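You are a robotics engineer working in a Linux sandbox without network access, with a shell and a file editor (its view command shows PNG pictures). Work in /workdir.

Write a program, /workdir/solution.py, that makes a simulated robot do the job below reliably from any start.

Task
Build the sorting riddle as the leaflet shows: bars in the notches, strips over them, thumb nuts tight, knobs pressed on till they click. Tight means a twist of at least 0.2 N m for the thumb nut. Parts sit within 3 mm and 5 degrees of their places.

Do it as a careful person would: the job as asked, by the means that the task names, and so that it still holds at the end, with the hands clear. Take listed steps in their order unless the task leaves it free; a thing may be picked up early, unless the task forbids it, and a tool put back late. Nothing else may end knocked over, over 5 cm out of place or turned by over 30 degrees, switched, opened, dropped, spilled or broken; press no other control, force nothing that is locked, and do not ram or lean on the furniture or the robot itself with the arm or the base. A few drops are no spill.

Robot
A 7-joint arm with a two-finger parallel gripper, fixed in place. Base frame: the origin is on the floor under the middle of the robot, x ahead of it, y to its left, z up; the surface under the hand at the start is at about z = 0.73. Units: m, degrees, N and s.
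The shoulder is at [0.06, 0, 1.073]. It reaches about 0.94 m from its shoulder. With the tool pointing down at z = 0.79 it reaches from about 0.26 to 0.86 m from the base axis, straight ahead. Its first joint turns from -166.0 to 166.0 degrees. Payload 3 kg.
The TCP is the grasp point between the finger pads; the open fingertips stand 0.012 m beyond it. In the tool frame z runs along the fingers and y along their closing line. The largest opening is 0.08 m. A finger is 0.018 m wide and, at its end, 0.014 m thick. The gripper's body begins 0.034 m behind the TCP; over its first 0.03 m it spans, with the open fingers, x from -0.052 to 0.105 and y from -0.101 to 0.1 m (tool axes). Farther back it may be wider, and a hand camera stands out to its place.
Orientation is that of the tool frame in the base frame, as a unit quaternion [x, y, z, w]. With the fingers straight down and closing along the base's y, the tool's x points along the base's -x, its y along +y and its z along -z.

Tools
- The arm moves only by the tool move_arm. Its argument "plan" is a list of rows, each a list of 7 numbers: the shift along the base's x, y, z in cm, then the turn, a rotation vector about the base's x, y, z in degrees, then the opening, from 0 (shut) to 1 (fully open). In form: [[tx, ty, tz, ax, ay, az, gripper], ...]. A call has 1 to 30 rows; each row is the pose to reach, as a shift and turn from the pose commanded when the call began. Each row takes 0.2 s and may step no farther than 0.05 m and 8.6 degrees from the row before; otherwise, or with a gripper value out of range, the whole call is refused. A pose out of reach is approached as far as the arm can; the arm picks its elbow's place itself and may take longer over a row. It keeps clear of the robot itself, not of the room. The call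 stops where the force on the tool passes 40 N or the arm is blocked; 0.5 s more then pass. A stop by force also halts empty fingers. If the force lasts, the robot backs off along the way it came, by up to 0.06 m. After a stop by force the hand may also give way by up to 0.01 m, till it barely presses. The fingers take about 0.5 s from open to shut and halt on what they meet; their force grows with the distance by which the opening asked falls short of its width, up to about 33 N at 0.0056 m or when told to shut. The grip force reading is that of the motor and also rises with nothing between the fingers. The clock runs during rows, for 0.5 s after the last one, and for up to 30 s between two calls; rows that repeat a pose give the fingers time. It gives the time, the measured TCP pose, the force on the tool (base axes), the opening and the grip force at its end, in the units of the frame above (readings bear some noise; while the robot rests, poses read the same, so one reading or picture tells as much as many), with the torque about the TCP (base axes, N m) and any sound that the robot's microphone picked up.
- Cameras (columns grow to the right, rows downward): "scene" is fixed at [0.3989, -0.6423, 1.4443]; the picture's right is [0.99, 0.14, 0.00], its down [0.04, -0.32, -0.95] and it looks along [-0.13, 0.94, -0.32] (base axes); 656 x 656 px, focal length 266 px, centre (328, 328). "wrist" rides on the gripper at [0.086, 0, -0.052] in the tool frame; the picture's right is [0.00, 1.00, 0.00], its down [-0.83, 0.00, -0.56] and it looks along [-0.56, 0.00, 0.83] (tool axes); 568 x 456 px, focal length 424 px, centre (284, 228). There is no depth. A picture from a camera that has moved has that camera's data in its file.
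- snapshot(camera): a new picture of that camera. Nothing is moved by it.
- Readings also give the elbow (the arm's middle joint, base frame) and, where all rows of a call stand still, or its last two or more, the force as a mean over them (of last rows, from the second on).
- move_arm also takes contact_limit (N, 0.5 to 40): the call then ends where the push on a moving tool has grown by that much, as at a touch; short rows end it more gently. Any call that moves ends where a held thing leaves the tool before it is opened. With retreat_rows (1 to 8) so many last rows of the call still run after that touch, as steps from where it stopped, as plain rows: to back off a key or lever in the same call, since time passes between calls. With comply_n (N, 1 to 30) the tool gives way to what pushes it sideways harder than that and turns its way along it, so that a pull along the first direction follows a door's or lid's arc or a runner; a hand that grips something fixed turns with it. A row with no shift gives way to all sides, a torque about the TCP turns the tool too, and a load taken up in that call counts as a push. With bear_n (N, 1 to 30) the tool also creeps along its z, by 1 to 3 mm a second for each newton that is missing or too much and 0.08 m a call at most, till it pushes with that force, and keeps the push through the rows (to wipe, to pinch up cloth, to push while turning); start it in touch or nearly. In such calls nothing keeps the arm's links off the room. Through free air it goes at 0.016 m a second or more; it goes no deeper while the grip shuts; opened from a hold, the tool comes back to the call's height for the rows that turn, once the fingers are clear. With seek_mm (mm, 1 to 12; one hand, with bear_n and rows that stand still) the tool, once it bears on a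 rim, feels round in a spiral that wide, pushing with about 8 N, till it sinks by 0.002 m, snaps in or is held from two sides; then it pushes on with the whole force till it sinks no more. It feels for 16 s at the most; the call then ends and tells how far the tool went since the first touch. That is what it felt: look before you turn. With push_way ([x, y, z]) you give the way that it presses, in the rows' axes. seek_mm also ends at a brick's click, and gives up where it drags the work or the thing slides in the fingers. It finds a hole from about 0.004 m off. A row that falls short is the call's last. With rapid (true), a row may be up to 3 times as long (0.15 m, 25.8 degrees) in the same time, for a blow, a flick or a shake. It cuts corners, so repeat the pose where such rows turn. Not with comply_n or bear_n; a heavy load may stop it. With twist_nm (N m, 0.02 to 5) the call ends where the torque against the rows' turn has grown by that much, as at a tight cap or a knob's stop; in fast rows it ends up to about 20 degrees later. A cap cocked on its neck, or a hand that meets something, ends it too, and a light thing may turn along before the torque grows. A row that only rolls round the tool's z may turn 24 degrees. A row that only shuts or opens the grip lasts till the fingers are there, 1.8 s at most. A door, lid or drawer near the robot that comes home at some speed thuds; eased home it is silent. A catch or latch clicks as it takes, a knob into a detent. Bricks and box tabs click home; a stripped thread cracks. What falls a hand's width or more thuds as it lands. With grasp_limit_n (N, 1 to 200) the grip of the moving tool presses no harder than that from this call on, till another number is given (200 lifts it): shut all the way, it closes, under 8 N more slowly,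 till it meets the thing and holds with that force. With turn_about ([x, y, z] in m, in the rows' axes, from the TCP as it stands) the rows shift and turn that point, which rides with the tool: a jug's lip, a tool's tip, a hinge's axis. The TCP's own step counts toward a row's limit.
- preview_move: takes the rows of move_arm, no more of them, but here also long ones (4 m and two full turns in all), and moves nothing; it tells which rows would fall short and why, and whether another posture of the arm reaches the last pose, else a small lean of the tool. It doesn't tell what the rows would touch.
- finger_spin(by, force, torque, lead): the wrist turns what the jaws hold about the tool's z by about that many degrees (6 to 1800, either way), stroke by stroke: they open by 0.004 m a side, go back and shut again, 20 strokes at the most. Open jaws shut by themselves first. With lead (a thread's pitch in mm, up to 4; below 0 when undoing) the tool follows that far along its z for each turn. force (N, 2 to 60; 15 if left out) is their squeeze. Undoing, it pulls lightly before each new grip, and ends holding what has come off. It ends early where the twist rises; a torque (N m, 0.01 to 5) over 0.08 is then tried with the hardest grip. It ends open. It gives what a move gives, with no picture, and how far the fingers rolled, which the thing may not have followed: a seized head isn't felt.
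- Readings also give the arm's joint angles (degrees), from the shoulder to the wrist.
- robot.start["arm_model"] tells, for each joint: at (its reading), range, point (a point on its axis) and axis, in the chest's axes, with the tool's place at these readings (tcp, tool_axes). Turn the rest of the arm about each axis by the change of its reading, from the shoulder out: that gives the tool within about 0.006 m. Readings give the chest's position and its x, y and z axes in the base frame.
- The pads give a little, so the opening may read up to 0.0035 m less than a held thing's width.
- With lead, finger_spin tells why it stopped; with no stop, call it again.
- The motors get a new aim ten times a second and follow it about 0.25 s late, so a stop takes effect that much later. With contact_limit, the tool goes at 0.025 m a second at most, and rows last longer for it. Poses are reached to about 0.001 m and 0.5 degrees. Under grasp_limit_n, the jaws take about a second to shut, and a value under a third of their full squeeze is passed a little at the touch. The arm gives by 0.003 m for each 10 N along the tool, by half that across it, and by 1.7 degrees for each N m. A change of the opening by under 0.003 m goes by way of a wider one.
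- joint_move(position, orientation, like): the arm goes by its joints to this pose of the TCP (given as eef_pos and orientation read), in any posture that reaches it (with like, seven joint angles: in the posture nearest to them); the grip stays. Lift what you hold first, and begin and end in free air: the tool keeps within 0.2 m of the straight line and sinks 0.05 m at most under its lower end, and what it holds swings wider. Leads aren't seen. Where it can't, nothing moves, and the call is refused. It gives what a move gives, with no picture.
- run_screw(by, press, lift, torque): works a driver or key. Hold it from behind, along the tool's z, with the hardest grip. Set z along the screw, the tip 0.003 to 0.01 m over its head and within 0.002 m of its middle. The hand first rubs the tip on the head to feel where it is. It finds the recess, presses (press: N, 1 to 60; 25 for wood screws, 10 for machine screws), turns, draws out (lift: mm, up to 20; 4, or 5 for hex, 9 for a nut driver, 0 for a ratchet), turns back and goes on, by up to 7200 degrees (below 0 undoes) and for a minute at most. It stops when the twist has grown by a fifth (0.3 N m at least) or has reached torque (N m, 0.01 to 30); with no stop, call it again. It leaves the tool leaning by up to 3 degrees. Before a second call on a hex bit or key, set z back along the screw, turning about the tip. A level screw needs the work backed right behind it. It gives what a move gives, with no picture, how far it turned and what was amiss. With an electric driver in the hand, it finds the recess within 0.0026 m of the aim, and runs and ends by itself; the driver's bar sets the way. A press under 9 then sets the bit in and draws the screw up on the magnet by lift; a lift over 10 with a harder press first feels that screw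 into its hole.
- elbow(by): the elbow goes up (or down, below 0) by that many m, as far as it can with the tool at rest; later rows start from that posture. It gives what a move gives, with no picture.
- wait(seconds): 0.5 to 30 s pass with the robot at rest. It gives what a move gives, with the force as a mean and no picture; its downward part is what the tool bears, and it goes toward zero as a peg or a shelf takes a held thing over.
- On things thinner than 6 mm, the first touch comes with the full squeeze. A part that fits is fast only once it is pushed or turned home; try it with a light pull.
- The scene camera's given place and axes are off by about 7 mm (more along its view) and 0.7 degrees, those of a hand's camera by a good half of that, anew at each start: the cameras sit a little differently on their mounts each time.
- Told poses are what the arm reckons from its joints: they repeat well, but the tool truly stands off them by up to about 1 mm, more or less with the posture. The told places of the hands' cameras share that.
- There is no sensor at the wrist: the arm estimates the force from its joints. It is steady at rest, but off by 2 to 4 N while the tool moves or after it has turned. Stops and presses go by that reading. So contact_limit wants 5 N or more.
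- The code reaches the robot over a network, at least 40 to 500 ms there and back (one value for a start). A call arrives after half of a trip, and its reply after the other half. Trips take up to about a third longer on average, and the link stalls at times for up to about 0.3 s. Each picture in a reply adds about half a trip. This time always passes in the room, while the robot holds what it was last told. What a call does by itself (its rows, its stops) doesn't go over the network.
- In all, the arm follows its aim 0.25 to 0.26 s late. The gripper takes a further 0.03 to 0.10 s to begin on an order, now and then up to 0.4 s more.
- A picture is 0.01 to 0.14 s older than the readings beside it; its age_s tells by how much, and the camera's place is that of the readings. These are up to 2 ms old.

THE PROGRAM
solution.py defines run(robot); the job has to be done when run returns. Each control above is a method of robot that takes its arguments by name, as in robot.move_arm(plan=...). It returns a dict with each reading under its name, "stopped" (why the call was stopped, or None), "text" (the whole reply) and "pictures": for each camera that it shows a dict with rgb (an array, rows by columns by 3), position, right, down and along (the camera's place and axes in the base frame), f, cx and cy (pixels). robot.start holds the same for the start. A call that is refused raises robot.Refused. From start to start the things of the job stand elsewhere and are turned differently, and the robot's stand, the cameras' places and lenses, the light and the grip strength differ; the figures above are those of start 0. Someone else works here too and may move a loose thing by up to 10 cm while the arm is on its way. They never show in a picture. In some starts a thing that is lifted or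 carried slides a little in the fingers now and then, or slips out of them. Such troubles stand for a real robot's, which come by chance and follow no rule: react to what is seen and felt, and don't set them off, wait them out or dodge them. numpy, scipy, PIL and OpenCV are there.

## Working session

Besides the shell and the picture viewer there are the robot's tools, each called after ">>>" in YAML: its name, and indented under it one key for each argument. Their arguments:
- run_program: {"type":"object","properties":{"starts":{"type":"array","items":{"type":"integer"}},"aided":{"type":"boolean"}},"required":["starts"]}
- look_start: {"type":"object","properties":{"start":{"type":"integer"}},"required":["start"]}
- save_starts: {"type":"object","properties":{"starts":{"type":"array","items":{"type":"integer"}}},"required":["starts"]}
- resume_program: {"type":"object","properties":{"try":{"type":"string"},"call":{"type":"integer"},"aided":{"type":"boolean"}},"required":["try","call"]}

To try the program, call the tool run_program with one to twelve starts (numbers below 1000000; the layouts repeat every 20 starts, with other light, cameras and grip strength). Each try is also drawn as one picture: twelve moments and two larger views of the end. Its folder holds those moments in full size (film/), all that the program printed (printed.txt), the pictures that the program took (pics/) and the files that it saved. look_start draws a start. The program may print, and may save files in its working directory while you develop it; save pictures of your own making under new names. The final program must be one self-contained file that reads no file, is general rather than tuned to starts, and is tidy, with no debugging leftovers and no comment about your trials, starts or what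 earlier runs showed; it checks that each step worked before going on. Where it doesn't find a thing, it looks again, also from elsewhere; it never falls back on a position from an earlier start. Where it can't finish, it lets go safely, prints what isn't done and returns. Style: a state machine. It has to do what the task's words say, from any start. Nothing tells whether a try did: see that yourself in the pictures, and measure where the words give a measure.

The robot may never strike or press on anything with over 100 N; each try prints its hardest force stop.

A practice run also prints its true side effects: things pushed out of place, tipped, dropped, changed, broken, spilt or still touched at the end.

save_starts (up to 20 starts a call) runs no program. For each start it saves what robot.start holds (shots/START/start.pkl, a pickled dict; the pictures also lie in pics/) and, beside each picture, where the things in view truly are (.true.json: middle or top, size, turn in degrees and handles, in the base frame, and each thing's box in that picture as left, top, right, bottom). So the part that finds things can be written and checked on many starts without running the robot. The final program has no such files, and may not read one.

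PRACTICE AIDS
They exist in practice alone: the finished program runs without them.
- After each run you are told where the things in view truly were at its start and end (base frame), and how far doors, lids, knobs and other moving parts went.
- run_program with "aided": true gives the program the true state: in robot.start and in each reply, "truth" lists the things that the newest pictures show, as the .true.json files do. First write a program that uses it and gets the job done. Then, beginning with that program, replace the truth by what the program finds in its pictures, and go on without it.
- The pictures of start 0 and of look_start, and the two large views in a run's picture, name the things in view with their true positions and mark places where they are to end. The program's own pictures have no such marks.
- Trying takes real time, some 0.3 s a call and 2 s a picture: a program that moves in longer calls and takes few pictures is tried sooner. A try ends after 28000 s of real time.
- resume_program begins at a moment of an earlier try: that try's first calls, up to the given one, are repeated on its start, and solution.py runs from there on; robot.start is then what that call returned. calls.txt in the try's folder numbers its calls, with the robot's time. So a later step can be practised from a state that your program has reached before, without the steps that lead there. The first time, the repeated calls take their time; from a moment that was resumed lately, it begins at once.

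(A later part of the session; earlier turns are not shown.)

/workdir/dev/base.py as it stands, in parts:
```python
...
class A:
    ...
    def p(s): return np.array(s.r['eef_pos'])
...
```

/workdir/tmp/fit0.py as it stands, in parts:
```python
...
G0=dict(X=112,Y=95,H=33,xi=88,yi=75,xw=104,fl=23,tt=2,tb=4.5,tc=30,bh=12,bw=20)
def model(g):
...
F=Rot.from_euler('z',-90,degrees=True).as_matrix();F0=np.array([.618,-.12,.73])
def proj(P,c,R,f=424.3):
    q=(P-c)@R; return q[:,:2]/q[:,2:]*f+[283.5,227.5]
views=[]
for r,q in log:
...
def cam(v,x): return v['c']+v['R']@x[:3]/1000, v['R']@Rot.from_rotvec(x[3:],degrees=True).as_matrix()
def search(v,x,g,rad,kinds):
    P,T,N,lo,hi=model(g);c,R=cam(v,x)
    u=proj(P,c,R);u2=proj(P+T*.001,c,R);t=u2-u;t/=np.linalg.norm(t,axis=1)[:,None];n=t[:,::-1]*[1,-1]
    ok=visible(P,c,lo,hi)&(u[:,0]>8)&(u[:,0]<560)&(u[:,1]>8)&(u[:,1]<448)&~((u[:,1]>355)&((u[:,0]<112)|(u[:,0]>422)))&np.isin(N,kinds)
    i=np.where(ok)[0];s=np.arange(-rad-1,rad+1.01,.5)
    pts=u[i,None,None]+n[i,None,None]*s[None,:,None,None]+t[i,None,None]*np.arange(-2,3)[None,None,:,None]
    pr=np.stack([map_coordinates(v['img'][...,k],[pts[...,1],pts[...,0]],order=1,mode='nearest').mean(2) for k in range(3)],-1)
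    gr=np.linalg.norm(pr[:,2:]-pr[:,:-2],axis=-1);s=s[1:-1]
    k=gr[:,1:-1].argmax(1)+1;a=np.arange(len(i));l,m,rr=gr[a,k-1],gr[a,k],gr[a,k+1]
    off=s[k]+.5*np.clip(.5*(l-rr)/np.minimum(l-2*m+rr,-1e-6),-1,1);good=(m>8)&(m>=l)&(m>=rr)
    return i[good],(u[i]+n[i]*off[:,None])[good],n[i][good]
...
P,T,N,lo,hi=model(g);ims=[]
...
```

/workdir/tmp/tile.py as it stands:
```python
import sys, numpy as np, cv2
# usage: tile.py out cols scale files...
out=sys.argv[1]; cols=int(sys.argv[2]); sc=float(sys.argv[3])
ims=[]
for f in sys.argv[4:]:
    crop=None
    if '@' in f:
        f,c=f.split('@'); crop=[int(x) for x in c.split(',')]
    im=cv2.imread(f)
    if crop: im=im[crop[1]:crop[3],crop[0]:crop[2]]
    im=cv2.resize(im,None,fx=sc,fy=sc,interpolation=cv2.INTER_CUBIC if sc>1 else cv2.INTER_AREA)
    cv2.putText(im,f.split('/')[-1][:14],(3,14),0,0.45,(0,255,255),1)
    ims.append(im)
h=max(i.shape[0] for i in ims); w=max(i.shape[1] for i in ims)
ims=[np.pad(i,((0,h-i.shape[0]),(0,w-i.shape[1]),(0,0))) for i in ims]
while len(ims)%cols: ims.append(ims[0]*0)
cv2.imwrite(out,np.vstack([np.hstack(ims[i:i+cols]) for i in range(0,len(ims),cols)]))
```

>>> run_program:
  starts: [1]

```text
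start 1: the program ran to its end; ended at 69 s after 126 calls; force stops 0; side effects: none; picture: runs/006_start1/film.png
truly, at the start (base frame, m): aluminium bar middle [0.501, 0.175, 0.753], turned 0.0 degrees; aluminium bar middle [0.534, 0.178, 0.753], turned 0.0 degrees; aluminium bar middle [0.568, 0.182, 0.753], turned 0.0 degrees; aluminium bar middle [0.602, 0.185, 0.753], turned 0.0 degrees; aluminium bar middle [0.636, 0.189, 0.753], turned 0.0 degrees; aluminium bar middle [0.67, 0.192, 0.753], turned 0.0 degrees; aluminium bar middle [0.704, 0.196, 0.753], turned 0.0 degrees; clamp strip middle [0.405, -0.078, 0.735], turned 69.0 degrees; clamp strip middle [0.489, -0.528, 0.735], turned 38.0 degrees; thumb nut middle [0.768, -0.271, 0.737], turned 20.0 degrees; thumb nut middle [0.789, -0.331, 0.737], turned 106.0 degrees; thumb nut middle [0.479, -0.246, 0.737], turned 22.0 degrees; thumb nut middle [0.453, -0.412, 0.737], turned 3.0 degrees; red knob middle [0.742, -0.431, 0.747], turned -162.0 degrees; red knob middle [0.567, -0.289, 0.747], turned -118.0 degrees; riddle frame middle [0.618, -0.12, 0.757], turned -90.0 degrees
truly, at the end (base frame, m): aluminium bar middle [0.501, 0.175, 0.753], turned 0.0 degrees; aluminium bar middle [0.534, 0.178, 0.753], turned 0.0 degrees; aluminium bar middle [0.568, 0.182, 0.753], turned 0.0 degrees; aluminium bar middle [0.602, 0.185, 0.753], turned 0.0 degrees; aluminium bar middle [0.636, 0.189, 0.753], turned 0.0 degrees; clamp strip middle [0.405, -0.078, 0.735], turned 69.0 degrees; clamp strip middle [0.489, -0.528, 0.735], turned 38.0 degrees; thumb nut middle [0.768, -0.271, 0.737], turned 20.0 degrees; thumb nut middle [0.789, -0.331, 0.737], turned 106.0 degrees; thumb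 nut middle [0.479, -0.246, 0.737], turned 22.0 degrees; thumb nut middle [0.453, -0.412, 0.737], turned 3.0 degrees; red knob middle [0.742, -0.431, 0.747], turned -162.0 degrees; red knob middle [0.567, -0.289, 0.747], turned -118.0 degrees
0.26, 0.04, -0.13] gap 0.0802 0.1 None None
go [0.45 0.05 0.9 ] err [ 0.  -0.1 -0.4] [-0.11  0.34 -0.11] F [0.2, 1.5, 0.7] [-0.15, -0.02, -0.18] gap 0.0802 0.1 None None
go [0.4505 0.0499 0.8996] err [-0.8  0.   0.1] [-0.11 -0.34 -0.11] F [0.8, 1.2, 0.5] [-0.13, -0.07, 0.02] gap 0.0802 0.0 None None
go [0.4505 0.0499 0.8996] err [-0.1  0.5  0.3] [-0.11  0.11  0.34] F [0.6, 0.4, 0.2] [-0.01, -0.05, -0.09] gap 0.0802 0.1 None None
go [0.4504 0.0507 0.8999] err [-0.1 -0.4 -0.1] [-0.11  0.11 -0.34] F [0.8, 0.9, 0.7] [0.07, -0.07, -0.14] gap 0.0802 0.0 None None
go [0.4504 0.0507 0.8999] err [0.4 0.2 0. ] [ 0.34 -0.23  0.23] F [0.5, 0.6, -0.3] [0.05, -0.09, -0.09] gap 0.0802 0.1 None None
go [0.4508 0.0509 0.8996] err [0.2 0.1 0.3] [-0.11  0.11  0.23] F [0.6, 1.1, -0.1] [-0.07, -0.05, -0.02] gap 0.0802 0.0 None None
go [0.4508 0.0509 0.8996] err [0.2 0.  0.3] [-0.11  0.11 -0.34] F [0.8, 0.7, -0.4] [-0.07, 0.01, -0.02] gap 0.0802 0.1 None None
go [0.45   0.0509 0.8999] err [-0.6 -0.4  0.1] [-0.11  0.11  0.23] F [0.0, 0.7, 0.4] [-0.05, -0.05, -0.13] gap 0.0802 0.2 None None
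go [0.45   0.0509 0.8999] err [ 0.   0.  -1.1] [ 0.11 -0.11 -0.11] F [0.7, 0.3, 0.1] [-0.06, -0.03, 0.0] gap 0.0802 0.1 None None
grip 0.05 0.0502 0.1 [-0.4, 0.8, 0.2] None None
grip 0.026 0.0258 0.1 [-0.2, 1.0, 0.0] None None
grip 0.01 0.0099 0.1 [-0.3, 1.0, 0.0] None None
grip 0 0.0 20.6 [-0.3, 1.3, -0.1] None None
go [0.42 0.08 0.75] err [ 0.5 -0.7  0.3] [ 0.11 -0.11 -0.11] F [0.4, 0.5, 1.9] [0.03, 0.03, -0.07] gap 0.0 20.6 None None
go [0.42  0.08  0.735] err [ 0.4 -0.4  7. ] [-0.11  0.11  0.23] F [0.3, -0.2, -1.0] [0.04, -0.09, 0.0] gap 0.0 20.6 stopped in row 7: the force on the tool changed by as much as was asked; the commanded pose now lies on the row's line, as far along as the tool got None
clock: 58.6
eef_pos: [0.4204, 0.0796, 0.742]
orientation: [-0.002, 1.0, -0.001, -0.001]
ft_force: [0.3, -0.2, -1.0]
wrist_torque: [0.04, -0.09, 0.0]
finger_gap: 0.0
grip_force: 20.6
joint angles: [10.8, 22.6, -0.1, 157.1, -7.6, 0.5, 18.2]
elbow: [0.254, 0.037, 1.333]
joints allow a turn about the tool's z of: [160.0, -280.0]
chest position: [-0.0001, 0.0, 1.073]
chest axes: [[1.0, 0.0, 0.0], [0.0, 1.0, 0.0], [0.0, 0.0, 1.0]]
stopped in row 7: the force on the tool changed by as much as was asked; the commanded pose now lies on the row's line, as far along as the tool got
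go [0.42 0.08 0.9 ] err [-0.8  0.3  0.3] [-0.11  0.11  0.23] F [-0.1, 0.8, -2.2] [-0.12, -0.2, -0.04] gap 0.0319 0.0 None None
```

```bash
cd /workdir; head -18 runs/006_start1/printed.txt | cut -c1-330; cd runs/006_start1/pics; ls *.png | tr '\n' ' '; W=($(ls *wrist.png)); S=($(ls *scene.png)); python3 /workdir/tmp/tile.py /workdir/tmp/a.png 3 1 ${W[1]} ${W[2]} ${W[3]} ${W[14]} ${W[15]} ${W[17]} ${S[1]} ${S[2]}
```

```text
0.742 0 0.79765625 0.8015625 would fall short: row 1 (row 1: the arm is stretched; short by 0.005 m and 0.0 degrees; no clear posture reaches the last pose from here; it does with the tool turned by [-9.0, -29.0, 0.0] degrees about the base axes)
0.742 10 0.82890625 0.8328125 would fall short: row 1 (row 1: the arm is stretched; short by 0.005 m and 0.0 degrees; no clear posture reaches the last pose from here)
0.742 20 0.85234375 0.85625 would fall short: row 1 (row 1: the arm is stretched; short by 0.003 m and 0.0 degrees; no clear posture reaches the last pose from here)
0.742 30 0.871875 0.87578125 would fall short: row 1 (row 1: the arm is stretched; short by 0.004 m and 0.0 degrees; no clear posture reaches the last pose from here)
0.742 40 0.88359375 0.8875 would fall short: row 1 (row 1: the arm is stretched; short by 0.005 m and 0.0 degrees; no clear posture reaches the last pose from here)
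0.742 50 0.88359375 0.8875 would fall short: row 1 (row 1: the arm is stretched; short by 0.004 m and 0.0 degrees; no clear posture reaches the last pose from here)
0.79 0 0.80546875 0.809375 would fall short: row 1 (row 1: the arm is stretched; short by 0.007 m and 0.0 degrees; no clear posture reaches the last pose from here; it does with the tool turned by [14.0, -27.0, 0.0] degrees about the base axes)
0.79 10 0.83671875 0.840625 would fall short: row 1 (row 1: the arm is stretched; short by 0.005 m and 0.0 degrees; no clear posture reaches the last pose from here; it does with the tool turned by [-9.0, -29.0, 0.0] degrees about the base axes)
0.79 20 0.8640625 0.86796875 would fall short: row 1 (row 1: the arm is stretched; short by 0.006 m and 0.0 degrees; no clear posture reaches the last pose from here)
0.79 30 0.88359375 0.8875 would fall short: row 1 (row 1: the arm is stretched; short by 0.005 m and 0.0 degrees; no clear posture reaches the last pose from here)
0.79 40 0.8953125 0.89921875 would fall short: row 1 (row 1: the arm is stretched; short by 0.003 m and 0.0 degrees; no clear posture reaches the last pose from here)
0.79 50 0.903125 0.90703125 would fall short: row 1 (row 1: the arm is stretched; short by 0.006 m and 1.0 degrees; no clear posture reaches the last pose from here)
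{'stopped': None, 'text': 'every row is in reach', 'every row is in reach': '', 'pictures': {}}
go [0.45 0.05 0.9 ] err [ 0.  -0.5 -0.4] [-0.11 -0.34  0.  ] F [0.2, 0.9, -0.1] [-0.01, -0.13, -0.01] gap 0.0802 0.1 None None
go [0.45 0.05 0.9 ] err [0.5 0.6 0.6] [-0.11 -0.34 -0.11] F [1.5, 0.9, -0.4] [-0.12, 0.04, -0.06] gap 0.0802 0.0 None None
go [0.45 0.05 0.9 ] err [ 0.  -0.1 -0.4] [ 0.34  0.11 -0.11] F [0.8, 2.1, 0.4] [-0.26, 0.04, -0.13] gap 0.0802 0.1 None None
go [0.45 0.05 0.9 ] err [ 0.  -0.1 -0.4] [-0.11  0.34 -0.11] F [0.2, 1.5, 0.7] [-0.15, -0.02, -0.18] gap 0.0802 0.1 None None
go [0.4505 0.0499 0.8996] err [-0.8  0.   0.1] [-0.11 -0.34 -0.11] F [0.8, 1.2, 0.5] [-0.13, -0.07, 0.02] gap 0.0802 0.0 None None
000_scene.png 000_wrist.png 075_wrist.png 078_wrist.png 080_wrist.png 083_wrist.png 085_wrist.png 087_wrist.png 090_wrist.png 092_wrist.png 095_wrist.png 097_wrist.png 100_wrist.png 102_wrist.png 120_wrist.png 122_wrist.png 124_wrist.png 126_wrist.png 130_wrist.png 135_scene.png 137_scene.png 
```

View /workdir/tmp/a.png

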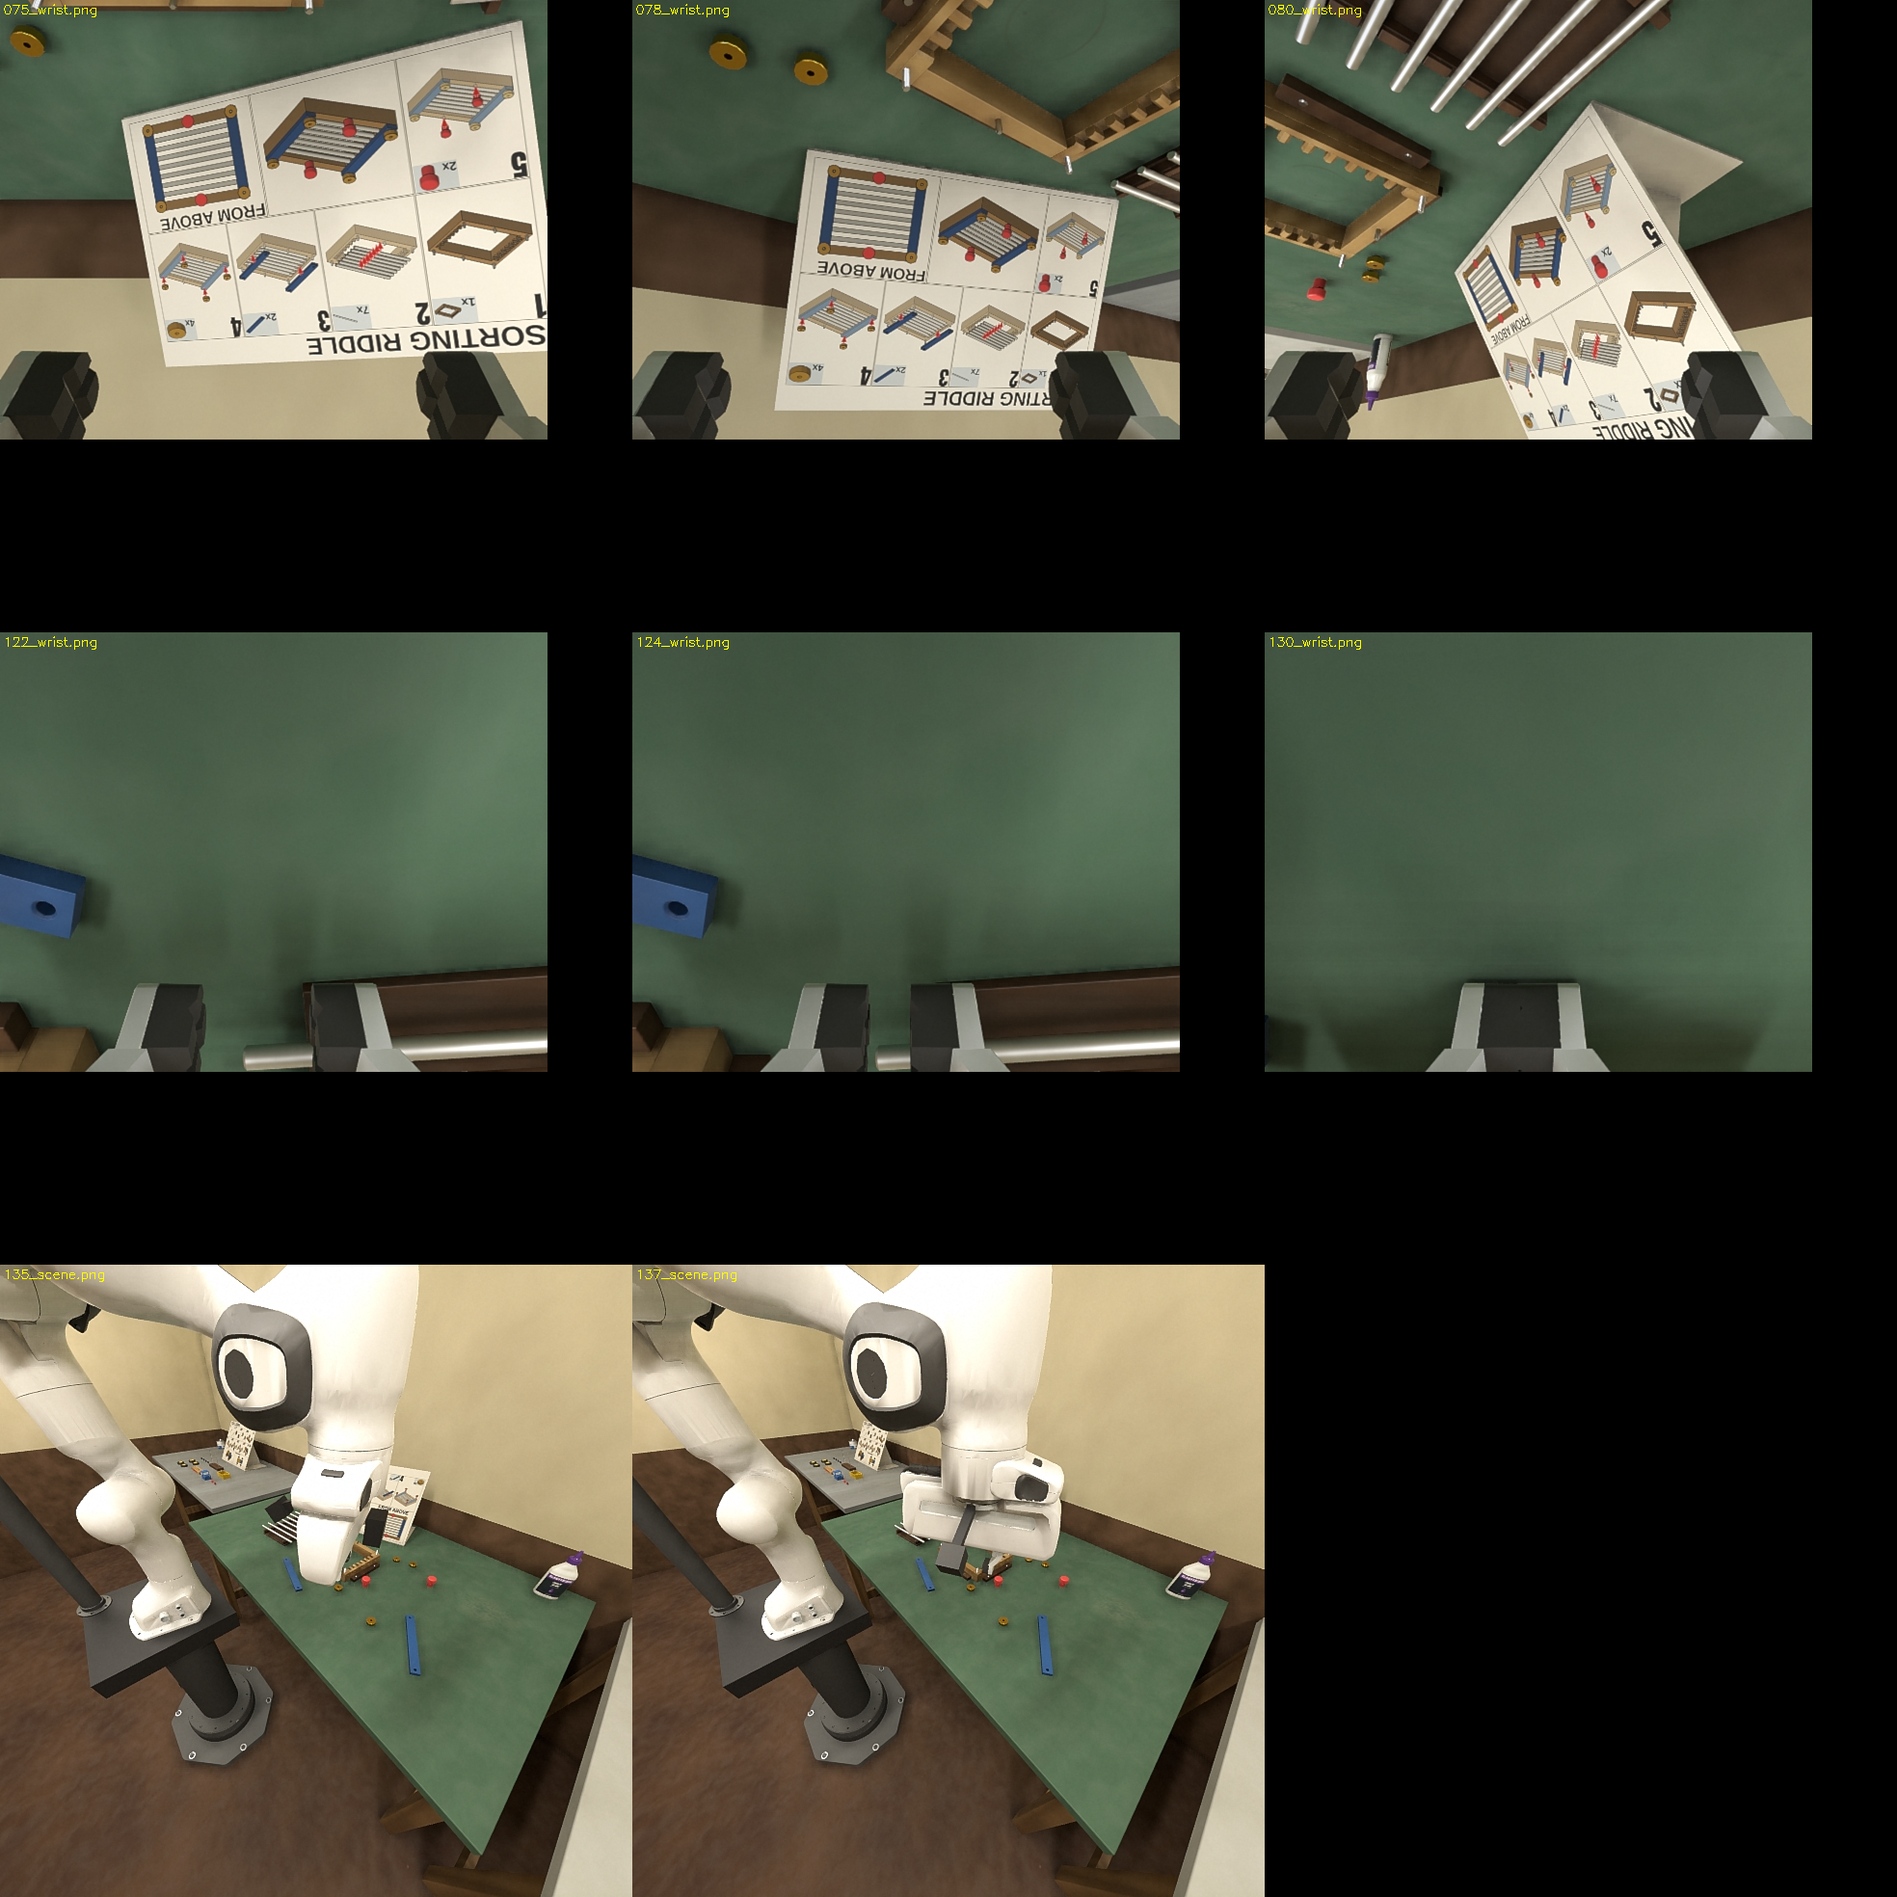

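```bash
cd /workdir; cat > dev/e2.py <<'E'
def run(robot):
    a=A(robot)
    cp=a.p.copy(); cR=a.R
    def mv(d,rv=(0,0,0),n=1,hold=0,tag='',**k):
        nonlocal cp,cR
        d=np.array(d,float)/1000; rv=np.array(rv,float)
        plan=[[*map(float,d*100*i/n),*map(float,rv*i/n),1] for i in range(1,n+1)]
        a.r=robot.move_arm(plan=plan+[plan[-1]]*hold,**k)
        cp=cp+d; cR=Rot.from_rotvec(rv,degrees=True)*cR
        print(tag,d*1000,rv,'err',((a.p-cp)*1000).round(1),(a.R*cR.inv()).as_rotvec(degrees=True).round(1),a.r['ft_force'],a.r['joint angles'])
    mv([100,0,-100],n=4)
    for i in range(2): mv([0,0,0])
    a.r=robot.wait(seconds=1);print(((a.p-cp)*1000).round(1))
    for i in range(4): mv([0.2,0,0])
    for i in range(3): mv([-0.2,0,0])
    for i in range(3): mv([0,1,0])
    for i in range(4): mv([0,0,-1])
    for i in range(2):
        mv([0,0,10]); mv([0,0,-10])
    for i in range(2):
        mv([0,0,10],n=5,tag='slow'); mv([0,0,-10],n=5,tag='slow')
    for i in range(2):
        mv([0,0,10],n=5,tag='cl',contact_limit=10); mv([0,0,-10],n=5,tag='cl',contact_limit=10)
    for i in range(3): mv([0,0,0],[0,0,.2])
    for i in range(2): mv([0,0,-1],hold=6,tag='hold')
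E
cat dev/base.py dev/e2.py > solution.py
```

```text
(no output)
```

>>> run_program:
  starts: [1]

```text
start 1: the program ran to its end; ended at 39 s after 35 calls; force stops 0; side effects: none; picture: runs/007_start1/film.png
truly, at the start (base frame, m): aluminium bar middle [0.501, 0.175, 0.753], turned 0.0 degrees; aluminium bar middle [0.534, 0.178, 0.753], turned 0.0 degrees; aluminium bar middle [0.568, 0.182, 0.753], turned 0.0 degrees; aluminium bar middle [0.602, 0.185, 0.753], turned 0.0 degrees; aluminium bar middle [0.636, 0.189, 0.753], turned 0.0 degrees; aluminium bar middle [0.67, 0.192, 0.753], turned 0.0 degrees; aluminium bar middle [0.704, 0.196, 0.753], turned 0.0 degrees; clamp strip middle [0.405, -0.078, 0.735], turned 69.0 degrees; clamp strip middle [0.489, -0.528, 0.735], turned 38.0 degrees; thumb nut middle [0.768, -0.271, 0.737], turned 20.0 degrees; thumb nut middle [0.789, -0.331, 0.737], turned 106.0 degrees; thumb nut middle [0.479, -0.246, 0.737], turned 22.0 degrees; thumb nut middle [0.453, -0.412, 0.737], turned 3.0 degrees; red knob middle [0.742, -0.431, 0.747], turned -162.0 degrees; red knob middle [0.567, -0.289, 0.747], turned -118.0 degrees; riddle frame middle [0.618, -0.12, 0.757], turned -90.0 degrees
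truly, at the end (base frame, m): aluminium bar middle [0.501, 0.175, 0.753], turned 0.0 degrees; aluminium bar middle [0.534, 0.178, 0.753], turned 0.0 degrees; aluminium bar middle [0.568, 0.182, 0.753], turned 0.0 degrees; aluminium bar middle [0.602, 0.185, 0.753], turned 0.0 degrees; aluminium bar middle [0.636, 0.189, 0.753], turned 0.0 degrees; aluminium bar middle [0.67, 0.192, 0.753], turned 0.0 degrees; aluminium bar middle [0.704, 0.196, 0.753], turned 0.0 degrees; clamp strip middle [0.405, -0.078, 0.735], turned 69.0 degrees; clamp strip middle [0.489, -0.528, 0.735], turned 38.0 degrees; thumb nut middle [0.768, -0.271, 0.737], turned 20.0 degrees; thumb nut middle [0.789, -0.331, 0.737], turned 106.0 degrees; thumb nut middle [0.479, -0.246, 0.737], turned 22.0 degrees; thumb nut middle [0.453, -0.412, 0.737], turned 3.0 degrees; red knob middle [0.742, -0.431, 0.747], turned -162.0 degrees; red knob middle [0.567, -0.289, 0.747], turned -118.0 degrees; riddle frame middle [0.618, -0.12, 0.757], turned -90.0 degrees
.] err [ 0.  -0.2  0.1] [0. 0. 0.] [-0.7, -0.1, 0.2] [2.0, 12.1, 0.2, 132.3, -0.1, 35.7, 2.3]
 [ 0.  0. -1.] [0. 0. 0.] err [ 0.  -0.2  0.1] [0. 0. 0.] [-0.5, -0.1, 1.2] [2.0, 12.2, 0.2, 132.3, -0.1, 35.5, 2.3]
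 [ 0.  0. -1.] [0. 0. 0.] err [ 0.  -0.3 -0.2] [0. 0. 0.] [-0.1, 0.1, 0.9] [2.0, 12.3, 0.2, 132.4, -0.1, 35.4, 2.3]
 [ 0.  0. -1.] [0. 0. 0.] err [-0.2 -0.1 -0.1] [0. 0. 0.] [0.0, 0.4, 0.7] [2.0, 12.4, 0.2, 132.4, -0.1, 35.2, 2.3]
 [ 0.  0. 10.] [0. 0. 0.] err [-0.2 -0.3 -0.2] [0. 0. 0.] [0.3, 0.7, 0.3] [2.0, 11.2, 0.2, 132.3, -0.1, 36.6, 2.3]
 [  0.   0. -10.] [0. 0. 0.] err [ 0.3 -0.3 -0.2] [0. 0. 0.] [-0.3, 0.8, 0.5] [2.0, 12.5, 0.2, 132.3, -0.1, 35.3, 2.3]
 [ 0.  0. 10.] [0. 0. 0.] err [ 0.  -0.2  0.3] [ 0.  -0.1  0. ] [-0.2, 0.3, 0.2] [2.0, 11.2, 0.2, 132.2, -0.1, 36.7, 2.3]
 [  0.   0. -10.] [0. 0. 0.] err [ 0.4 -0.3  0.4] [0. 0. 0.] [-0.5, 0.2, 0.8] [2.0, 12.4, 0.2, 132.3, -0.1, 35.3, 2.3]
slow [ 0.  0. 10.] [0. 0. 0.] err [ 0.1 -0.3 -0. ] [0. 0. 0.] [0.7, 0.9, 0.0] [2.0, 11.2, 0.2, 132.2, -0.1, 36.6, 2.3]
slow [  0.   0. -10.] [0. 0. 0.] err [ 0.2 -0.4 -0.1] [0. 0. 0.] [-0.1, 1.6, 1.2] [2.0, 12.5, 0.2, 132.3, -0.1, 35.3, 2.3]
slow [ 0.  0. 10.] [0. 0. 0.] err [ 0.1 -0.1 -0. ] [0. 0. 0.] [0.6, 1.1, -0.3] [2.0, 11.2, 0.2, 132.2, -0.1, 36.6, 2.3]
slow [  0.   0. -10.] [0. 0. 0.] err [ 0.1 -0.1 -0. ] [0. 0. 0.] [-0.2, 0.6, -0.2] [2.0, 12.5, 0.2, 132.3, -0.1, 35.3, 2.4]
cl [ 0.  0. 10.] [0. 0. 0.] err [ 0.  -0.1  0.2] [0. 0. 0.] [0.7, 0.2, -0.6] [2.0, 11.2, 0.2, 132.2, -0.1, 36.6, 2.3]
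cl [  0.   0. -10.] [0. 0. 0.] err [ 0.1 -0.2  0.2] [0. 0. 0.] [0.2, 0.4, 1.6] [2.0, 12.4, 0.2, 132.3, -0.1, 35.3, 2.4]
cl [ 0.  0. 10.] [0. 0. 0.] err [ 0.2 -0.2  0.4] [0. 0. 0.] [-0.6, -0.5, -1.2] [2.0, 11.2, 0.2, 132.2, -0.1, 36.7, 2.3]
cl [  0.   0. -10.] [0. 0. 0.] err [ 0.3 -0.  -0. ] [0. 0. 0.] [-0.9, 0.4, 1.1] [2.0, 12.5, 0.2, 132.3, -0.1, 35.3, 2.4]
 [0. 0. 0.] [0.  0.  0.2] err [ 0.3 -0.   0.3] [ 0.  -0.1 -0.2] [-1.1, 0.6, 0.8] [2.0, 12.5, 0.2, 132.3, -0.1, 35.3, 2.4]
 [0. 0. 0.] [0.  0.  0.2] err [ 0.4 -0.   0.3] [ 0.  -0.1  0.1] [-2.1, 0.4, 0.7] [1.9, 12.5, 0.3, 132.3, -0.1, 35.3, 1.9]
 [0. 0. 0.] [0.  0.  0.2] err [ 0.4 -0.   0.3] [ 0.  -0.1 -0.1] [-2.2, 0.4, 0.6] [1.9, 12.5, 0.3, 132.3, -0.1, 35.3, 1.9]
hold [ 0.  0. -1.] [0. 0. 0.] err [ 0.4 -0.1  0.1] [ 0.  -0.1 -0.1] [-0.8, 0.8, 0.8] [1.9, 12.6, 0.3, 132.3, -0.1, 35.2, 1.9]
hold [ 0.  0. -1.] [0. 0. 0.] err [ 0.3 -0.3  0.2] [ 0.  -0.1 -0.1] [-0.2, 0.1, 1.2] [1.9, 12.7, 0.3, 132.3, -0.1, 35.0, 1.9]
```

```bash
cd /workdir; cat $(ls -d runs/*|tail -1)/printed.txt
```

```text
 [ 100.    0. -100.] [0. 0. 0.] err [0.3 0.2 0.2] [0.  0.1 0. ] [-0.2, 1.4, 0.1] [1.8, 12.0, 0.1, 132.2, 0.0, 36.0, 2.0]
 [0. 0. 0.] [0. 0. 0.] err [ 0.2  0.1 -0.2] [ 0.  -0.1  0. ] [-0.4, 1.3, 0.2] [1.8, 11.9, 0.1, 132.4, 0.0, 35.8, 2.0]
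 [0. 0. 0.] [0. 0. 0.] err [ 0.2  0.1 -0.2] [ 0.  -0.1  0. ] [-0.2, 1.4, 0.0] [1.8, 11.9, 0.1, 132.4, 0.0, 35.8, 2.0]
[ 0.2  0.1 -0.2]
 [0.2 0.  0. ] [0. 0. 0.] err [ 0.   0.1 -0.2] [ 0.  -0.1  0. ] [-0.1, 1.3, -0.1] [1.8, 11.9, 0.1, 132.4, 0.0, 35.8, 2.0]
 [0.2 0.  0. ] [0. 0. 0.] err [-0.2  0.1 -0.2] [ 0.  -0.1  0. ] [0.1, 1.4, 0.0] [1.8, 11.9, 0.1, 132.4, 0.0, 35.8, 2.0]
 [0.2 0.  0. ] [0. 0. 0.] err [-0.4  0.1 -0.2] [ 0.  -0.1  0. ] [0.2, 1.4, 0.1] [1.8, 11.9, 0.1, 132.4, 0.0, 35.8, 2.0]
 [0.2 0.  0. ] [0. 0. 0.] err [-0.2  0.  -0.1] [ 0.  -0.1  0. ] [0.0, 0.7, 0.1] [1.8, 12.0, 0.1, 132.3, 0.0, 35.8, 2.0]
 [-0.2  0.   0. ] [0. 0. 0.] err [ 0.1  0.  -0.1] [ 0.  -0.1  0. ] [-0.2, 0.9, 0.0] [1.8, 12.0, 0.1, 132.3, 0.0, 35.8, 2.0]
 [-0.2  0.   0. ] [0. 0. 0.] err [ 0.3  0.  -0.1] [0. 0. 0.] [-0.3, 0.8, 0.0] [1.8, 12.0, 0.1, 132.3, 0.0, 35.8, 2.0]
 [-0.2  0.   0. ] [0. 0. 0.] err [ 0.5  0.  -0.1] [ 0.  -0.1  0. ] [-0.2, 1.1, -0.1] [1.8, 12.0, 0.1, 132.3, 0.0, 35.8, 2.0]
 [0. 1. 0.] [0. 0. 0.] err [-0.4 -0.3 -0. ] [ 0.  -0.1  0. ] [0.0, 1.3, 0.0] [1.9, 11.9, 0.1, 132.4, -0.1, 35.8, 2.1]
 [0. 1. 0.] [0. 0. 0.] err [ 0.3 -0.8 -0.2] [0. 0. 0.] [-1.0, 1.2, 0.0] [1.9, 12.0, 0.2, 132.3, -0.1, 35.8, 2.2]
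 [0. 1. 0.] [0. 0. 0.] err [ 0.  -0.2 -0.1] [ 0.  -0.1  0. ] [-0.6, 0.5, -0.6] [2.0, 11.9, 0.2, 132.3, -0.1, 35.8, 2.3]
 [ 0.  0. -1.] [0. 0. 0.] err [ 0.  -0.2  0.1] [0. 0. 0.] [-0.7, -0.1, 0.2] [2.0, 12.1, 0.2, 132.3, -0.1, 35.7, 2.3]
 [ 0.  0. -1.] [0. 0. 0.] err [ 0.  -0.2  0.1] [0. 0. 0.] [-0.5, -0.1, 1.2] [2.0, 12.2, 0.2, 132.3, -0.1, 35.5, 2.3]
 [ 0.  0. -1.] [0. 0. 0.] err [ 0.  -0.3 -0.2] [0. 0. 0.] [-0.1, 0.1, 0.9] [2.0, 12.3, 0.2, 132.4, -0.1, 35.4, 2.3]
 [ 0.  0. -1.] [0. 0. 0.] err [-0.2 -0.1 -0.1] [0. 0. 0.] [0.0, 0.4, 0.7] [2.0, 12.4, 0.2, 132.4, -0.1, 35.2, 2.3]
 [ 0.  0. 10.] [0. 0. 0.] err [-0.2 -0.3 -0.2] [0. 0. 0.] [0.3, 0.7, 0.3] [2.0, 11.2, 0.2, 132.3, -0.1, 36.6, 2.3]
 [  0.   0. -10.] [0. 0. 0.] err [ 0.3 -0.3 -0.2] [0. 0. 0.] [-0.3, 0.8, 0.5] [2.0, 12.5, 0.2, 132.3, -0.1, 35.3, 2.3]
 [ 0.  0. 10.] [0. 0. 0.] err [ 0.  -0.2  0.3] [ 0.  -0.1  0. ] [-0.2, 0.3, 0.2] [2.0, 11.2, 0.2, 132.2, -0.1, 36.7, 2.3]
 [  0.   0. -10.] [0. 0. 0.] err [ 0.4 -0.3  0.4] [0. 0. 0.] [-0.5, 0.2, 0.8] [2.0, 12.4, 0.2, 132.3, -0.1, 35.3, 2.3]
slow [ 0.  0. 10.] [0. 0. 0.] err [ 0.1 -0.3 -0. ] [0. 0. 0.] [0.7, 0.9, 0.0] [2.0, 11.2, 0.2, 132.2, -0.1, 36.6, 2.3]
slow [  0.   0. -10.] [0. 0. 0.] err [ 0.2 -0.4 -0.1] [0. 0. 0.] [-0.1, 1.6, 1.2] [2.0, 12.5, 0.2, 132.3, -0.1, 35.3, 2.3]
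slow [ 0.  0. 10.] [0. 0. 0.] err [ 0.1 -0.1 -0. ] [0. 0. 0.] [0.6, 1.1, -0.3] [2.0, 11.2, 0.2, 132.2, -0.1, 36.6, 2.3]
slow [  0.   0. -10.] [0. 0. 0.] err [ 0.1 -0.1 -0. ] [0. 0. 0.] [-0.2, 0.6, -0.2] [2.0, 12.5, 0.2, 132.3, -0.1, 35.3, 2.4]
cl [ 0.  0. 10.] [0. 0. 0.] err [ 0.  -0.1  0.2] [0. 0. 0.] [0.7, 0.2, -0.6] [2.0, 11.2, 0.2, 132.2, -0.1, 36.6, 2.3]
cl [  0.   0. -10.] [0. 0. 0.] err [ 0.1 -0.2  0.2] [0. 0. 0.] [0.2, 0.4, 1.6] [2.0, 12.4, 0.2, 132.3, -0.1, 35.3, 2.4]
cl [ 0.  0. 10.] [0. 0. 0.] err [ 0.2 -0.2  0.4] [0. 0. 0.] [-0.6, -0.5, -1.2] [2.0, 11.2, 0.2, 132.2, -0.1, 36.7, 2.3]
cl [  0.   0. -10.] [0. 0. 0.] err [ 0.3 -0.  -0. ] [0. 0. 0.] [-0.9, 0.4, 1.1] [2.0, 12.5, 0.2, 132.3, -0.1, 35.3, 2.4]
 [0. 0. 0.] [0.  0.  0.2] err [ 0.3 -0.   0.3] [ 0.  -0.1 -0.2] [-1.1, 0.6, 0.8] [2.0, 12.5, 0.2, 132.3, -0.1, 35.3, 2.4]
 [0. 0. 0.] [0.  0.  0.2] err [ 0.4 -0.   0.3] [ 0.  -0.1  0.1] [-2.1, 0.4, 0.7] [1.9, 12.5, 0.3, 132.3, -0.1, 35.3, 1.9]
 [0. 0. 0.] [0.  0.  0.2] err [ 0.4 -0.   0.3] [ 0.  -0.1 -0.1] [-2.2, 0.4, 0.6] [1.9, 12.5, 0.3, 132.3, -0.1, 35.3, 1.9]
hold [ 0.  0. -1.] [0. 0. 0.] err [ 0.4 -0.1  0.1] [ 0.  -0.1 -0.1] [-0.8, 0.8, 0.8] [1.9, 12.6, 0.3, 132.3, -0.1, 35.2, 1.9]
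hold [ 0.  0. -1.] [0. 0. 0.] err [ 0.3 -0.3  0.2] [ 0.  -0.1 -0.1] [-0.2, 0.1, 1.2] [1.9, 12.7, 0.3, 132.3, -0.1, 35.0, 1.9]
```

```bash
cd /workdir; cat > dev/v0.py <<'E'
import pickle, numpy as np, cv2
from scipy.spatial.transform import Rotation as Rot
from scipy.optimize import least_squares
np.set_printoptions(precision=3,suppress=True,linewidth=170)
import sys; sys.path.insert(0,'/workdir/tmp')
src=open('/workdir/tmp/fit0.py').read()
exec(src[src.index('G0=dict'):src.index('views=[]')])
from scipy.ndimage import map_coordinates
exec(src[src.index('def search'):src.index("keys=[")])
G=dict(G0,H=35,fl=25,tt=2.1,tb=4.7,tc=32.5)
NR=Rot.from_matrix(np.array([[0,1,0],[-0.8267,0,-0.5626],[-0.5626,0,0.8267]]).T).as_matrix()
def cam(v,x): return v['c']+v['R']@x[:3]/1000, v['R']@Rot.from_rotvec(x[3:],degrees=True).as_matrix()
E
cat > tmp/a3.py <<'E'
exec(open('dev/v0.py').read())
log=pickle.load(open('runs/006_start1/log.pkl','rb'))
cal=[l for l in log if l['tag']=='cal']
views=[]
for l in cal:
    r=l['r'];Rt=Rot.from_quat(r['orientation']).as_matrix();pt=np.array(r['eef_pos'])
    views.append(dict(img=l['pic']['rgb'].astype(np.float32),c=F.T@(pt+Rt@[.086,0,-.0515]-F0),R=F.T@Rt@NR,l=l,Rt=Rt,pt=pt))
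ALL=['oy','ox','iy','by','bx','v','ob','w','f','tt','tb']
X=np.tile([3.4,0,0.5,0,.33,-.2],(len(views),1)).astype(float)
for rad,kinds in[(6,ALL[:3]),(4,ALL[:7]),(2,ALL),(2,ALL)]:
    for k,v in enumerate(views):
        i,m,n=search(v,X[k],G,rad,kinds);P=model(G)[0]
        s=least_squares(lambda x:((proj(P[i],*cam(v,x))-m)*n).sum(1),X[k],loss='cauchy',f_scale=max(rad/6,.3));X[k]=s.x;v['obs']=(P[i],m,n);v['res']=np.median(abs(s.fun))
print(np.c_[X,[v['res'] for v in views]])
for name in('tool','cam','toolp_camR'):
    def base(v):
        p=v['l']['pic'];Rc=Rot.from_matrix(np.array([p['right'],p['down'],p['along']]).T).as_matrix()
        if name=='tool':return v['c'],v['R']
        if name=='cam':return F.T@(p['position']-F0),F.T@Rc
        return F.T@(v['pt']+Rc@NR.T@[.086,0,-.0515]-F0),F.T@Rc
    def res(z,split=False):
        Rf=Rot.from_euler('z',z[9],degrees=True).as_matrix();o=[]
        for v in views:
            c,R=base(v);P,m,n=v['obs'];o.append(((proj(P@Rf.T+z[6:9]/1000,*cam(dict(c=c,R=R),z[:6]))-m)*n).sum(1))
        return o if split else np.concatenate(o)
    s=least_squares(res,np.zeros(10),loss='soft_l1',f_scale=.3)
    print(name,s.x,[round(float(np.median(abs(e))),2) for e in res(s.x,True)])
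    if name=='tool':pickle.dump(s.x,open('tmp/cal1.pkl','wb'));Z=s.x
# leaflet corners
def ray(l,uv):
    r=l['r'];Rt=Rot.from_quat(r['orientation']).as_matrix();c,R=cam(dict(c=np.array(r['eef_pos'])+Rt@[.086,0,-.0515],R=Rt@NR),Z[:6])
    d=R@[(uv[0]-283.5)/424.3,(uv[1]-227.5)/424.3,1];return c,d/np.linalg.norm(d)
def tri(rs):
    A=sum(np.eye(3)-np.outer(d,d) for c,d in rs);return np.linalg.solve(A,sum((np.eye(3)-np.outer(d,d))@c for c,d in rs))
k=1968/1932
f=lambda i,x,y:ray(log[i],(x*k-656*i,y*k))
BL=tri([f(0,125,121),f(1,822,152),f(2,1482,276)]);BR=tri([f(0,531,21),f(1,1139,203),f(2,1622,103)]);TL=tri([f(0,170,373),f(1,789,418)])
print(BL,BR,TL,np.linalg.norm(BL-BR),np.linalg.norm(TL-BL),np.degrees(np.arccos((TL-BL)[2]/np.linalg.norm(TL-BL))))
c,d=f(2,1775,165);q=c+d*(.731-c[2])/d[2];print(q,np.linalg.norm(q-BR))
E
python3 tmp/a3.py
```

```text
[[ 3.377 -1.285  1.359 -0.192  0.292 -0.217  0.138]
 [ 2.666 -0.494  1.272 -0.089  0.479 -0.097  0.153]
 [ 3.719 -0.585  1.191 -0.062  0.253 -0.171  0.122]
 [ 3.265 -1.079  1.38  -0.022  0.192 -0.179  0.141]
 [ 3.221 -1.222  1.095 -0.001  0.252 -0.169  0.115]
 [ 4.055 -1.03   1.296 -0.086  0.139 -0.271  0.189]
 [ 2.829 -0.918  0.971 -0.06   0.484 -0.215  0.135]
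 [ 3.129 -0.598  1.201 -0.027  0.455 -0.12   0.169]
 [ 3.655 -0.93   1.277 -0.107  0.374 -0.116  0.192]]
tool [ 3.101 -1.675  0.431 -0.231  0.413 -0.445  0.029 -0.555  0.718  0.293] [0.26, 0.22, 0.49, 0.32, 0.2, 0.24, 0.33, 0.27, 0.24]
cam [ 3.69  -0.891  1.507 -0.093  0.303 -0.075 -0.309  0.937 -0.401 -0.21 ] [0.22, 0.17, 0.17, 0.37, 0.19, 0.24, 0.23, 0.33, 0.22]
toolp_camR [ 3.837 -0.833  0.641 -0.088  0.182  0.274 -0.386 -0.14   0.644 -0.587] [0.23, 0.3, 0.18, 0.29, 0.2, 0.24, 0.24, 0.23, 0.2]
[ 0.884 -0.223  0.736] [0.748 0.174 0.734] [ 1.024 -0.173  0.997] 0.41993979417188093 0.30037087155324604 29.611400645308468
[0.933 0.235 0.731] 0.19385172512990728
```

```bash
cd /workdir; cat > tmp/a4.py <<'E'
exec(open('dev/v0.py').read())
Z=np.array([3.3,-0.95,1.2,-.07,.33,-.17])
def getcam(r):
    Rt=Rot.from_quat(r['orientation']).as_matrix();return cam(dict(c=np.array(r['eef_pos'])+Rt@[.086,0,-.0515],R=Rt@NR),Z)
log=pickle.load(open('runs/004_start1/log.pkl','rb'))
def draw(r,pic,curves,box,S=5,cr=None):
    c,R=cr or getcam(r);im=cv2.resize(pic['rgb'][box[1]:box[3],box[0]:box[2],::-1],None,fx=S,fy=S,interpolation=cv2.INTER_CUBIC)
    im=(255*(im/255.)**.7).astype(np.uint8)
    for P in curves:
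        u=proj(P,c,R,pic['f']) if cr is None else ((P-c)@R)[:,:2]/((P-c)@R)[:,2:]*pic['f']+327.5
        u=(u-box[:2]+.5)*S-.5
        for p in u: cv2.circle(im,tuple(int(round(x)) for x in p),1,(255,255,0),-1)
    return im
def ring(c,r,z,n=40):
    a=np.linspace(0,2*np.pi,n,endpoint=False);return np.c_[c[0]+r/1000*np.cos(a),c[1]+r/1000*np.sin(a),np.full(n,.73+z/1000)]
nut=[ring((.479,-.246),r,z) for r,z in((13,15),(13,5),(6.5,0),(3,15))]
knob=[ring((.567,-.289),r,z) for r,z in((11,34),(14,31),(14,20),(9,0))]
ims=[draw(log[7][0],log[7][1]['pictures']['wrist'],nut,np.array([200,280,340,420]),4),
draw(log[8][0],log[8][1]['pictures']['wrist'],nut,np.array([280,250,420,390]),4),
draw(log[6][0],log[6][1]['pictures']['wrist'],knob,np.array([190,240,350,400]),3.5),
draw(log[8][0],log[8][1]['pictures']['wrist'],knob,np.array([190,305,290,405]),5.6)]
log=pickle.load(open('runs/006_start1/log.pkl','rb'))
def box(lo,hi):
    o=[]
    for ax in range(3):
        for i in(0,1):
            for j in(0,1):
                p=np.zeros((12,3));b,c=(ax+1)%3,(ax+2)%3;p[:,ax]=np.linspace(lo[ax],hi[ax],12);p[:,b]=(lo,hi)[i][b];p[:,c]=(lo,hi)[j][c];o.append(p)
    return np.vstack(o)
for l,bx in zip(log[-2:],([230,170,430,370],[260,170,460,370])):
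    p=l['pic'];r=l['r'];Rt=Rot.from_quat(r['orientation']).as_matrix()
    B=[box([-.032,-.101,-.1],[.032,.101,-.034]),box([.07,-.016,-.08],[.105,.016,-.04]),box([-.052,-.06,-.11],[-.03,.06,-.055])]
    ims.append(draw(r,p,[b@Rt.T+r['eef_pos'] for b in B],np.array(bx),2.8,(p['position'],np.array([p['right'],p['down'],p['along']]).T)))
cv2.imwrite('tmp/a.png',np.vstack([np.hstack(ims[:3]),np.hstack(ims[3:])]))
E
python3 tmp/a4.py
```

```text
(no output)
```

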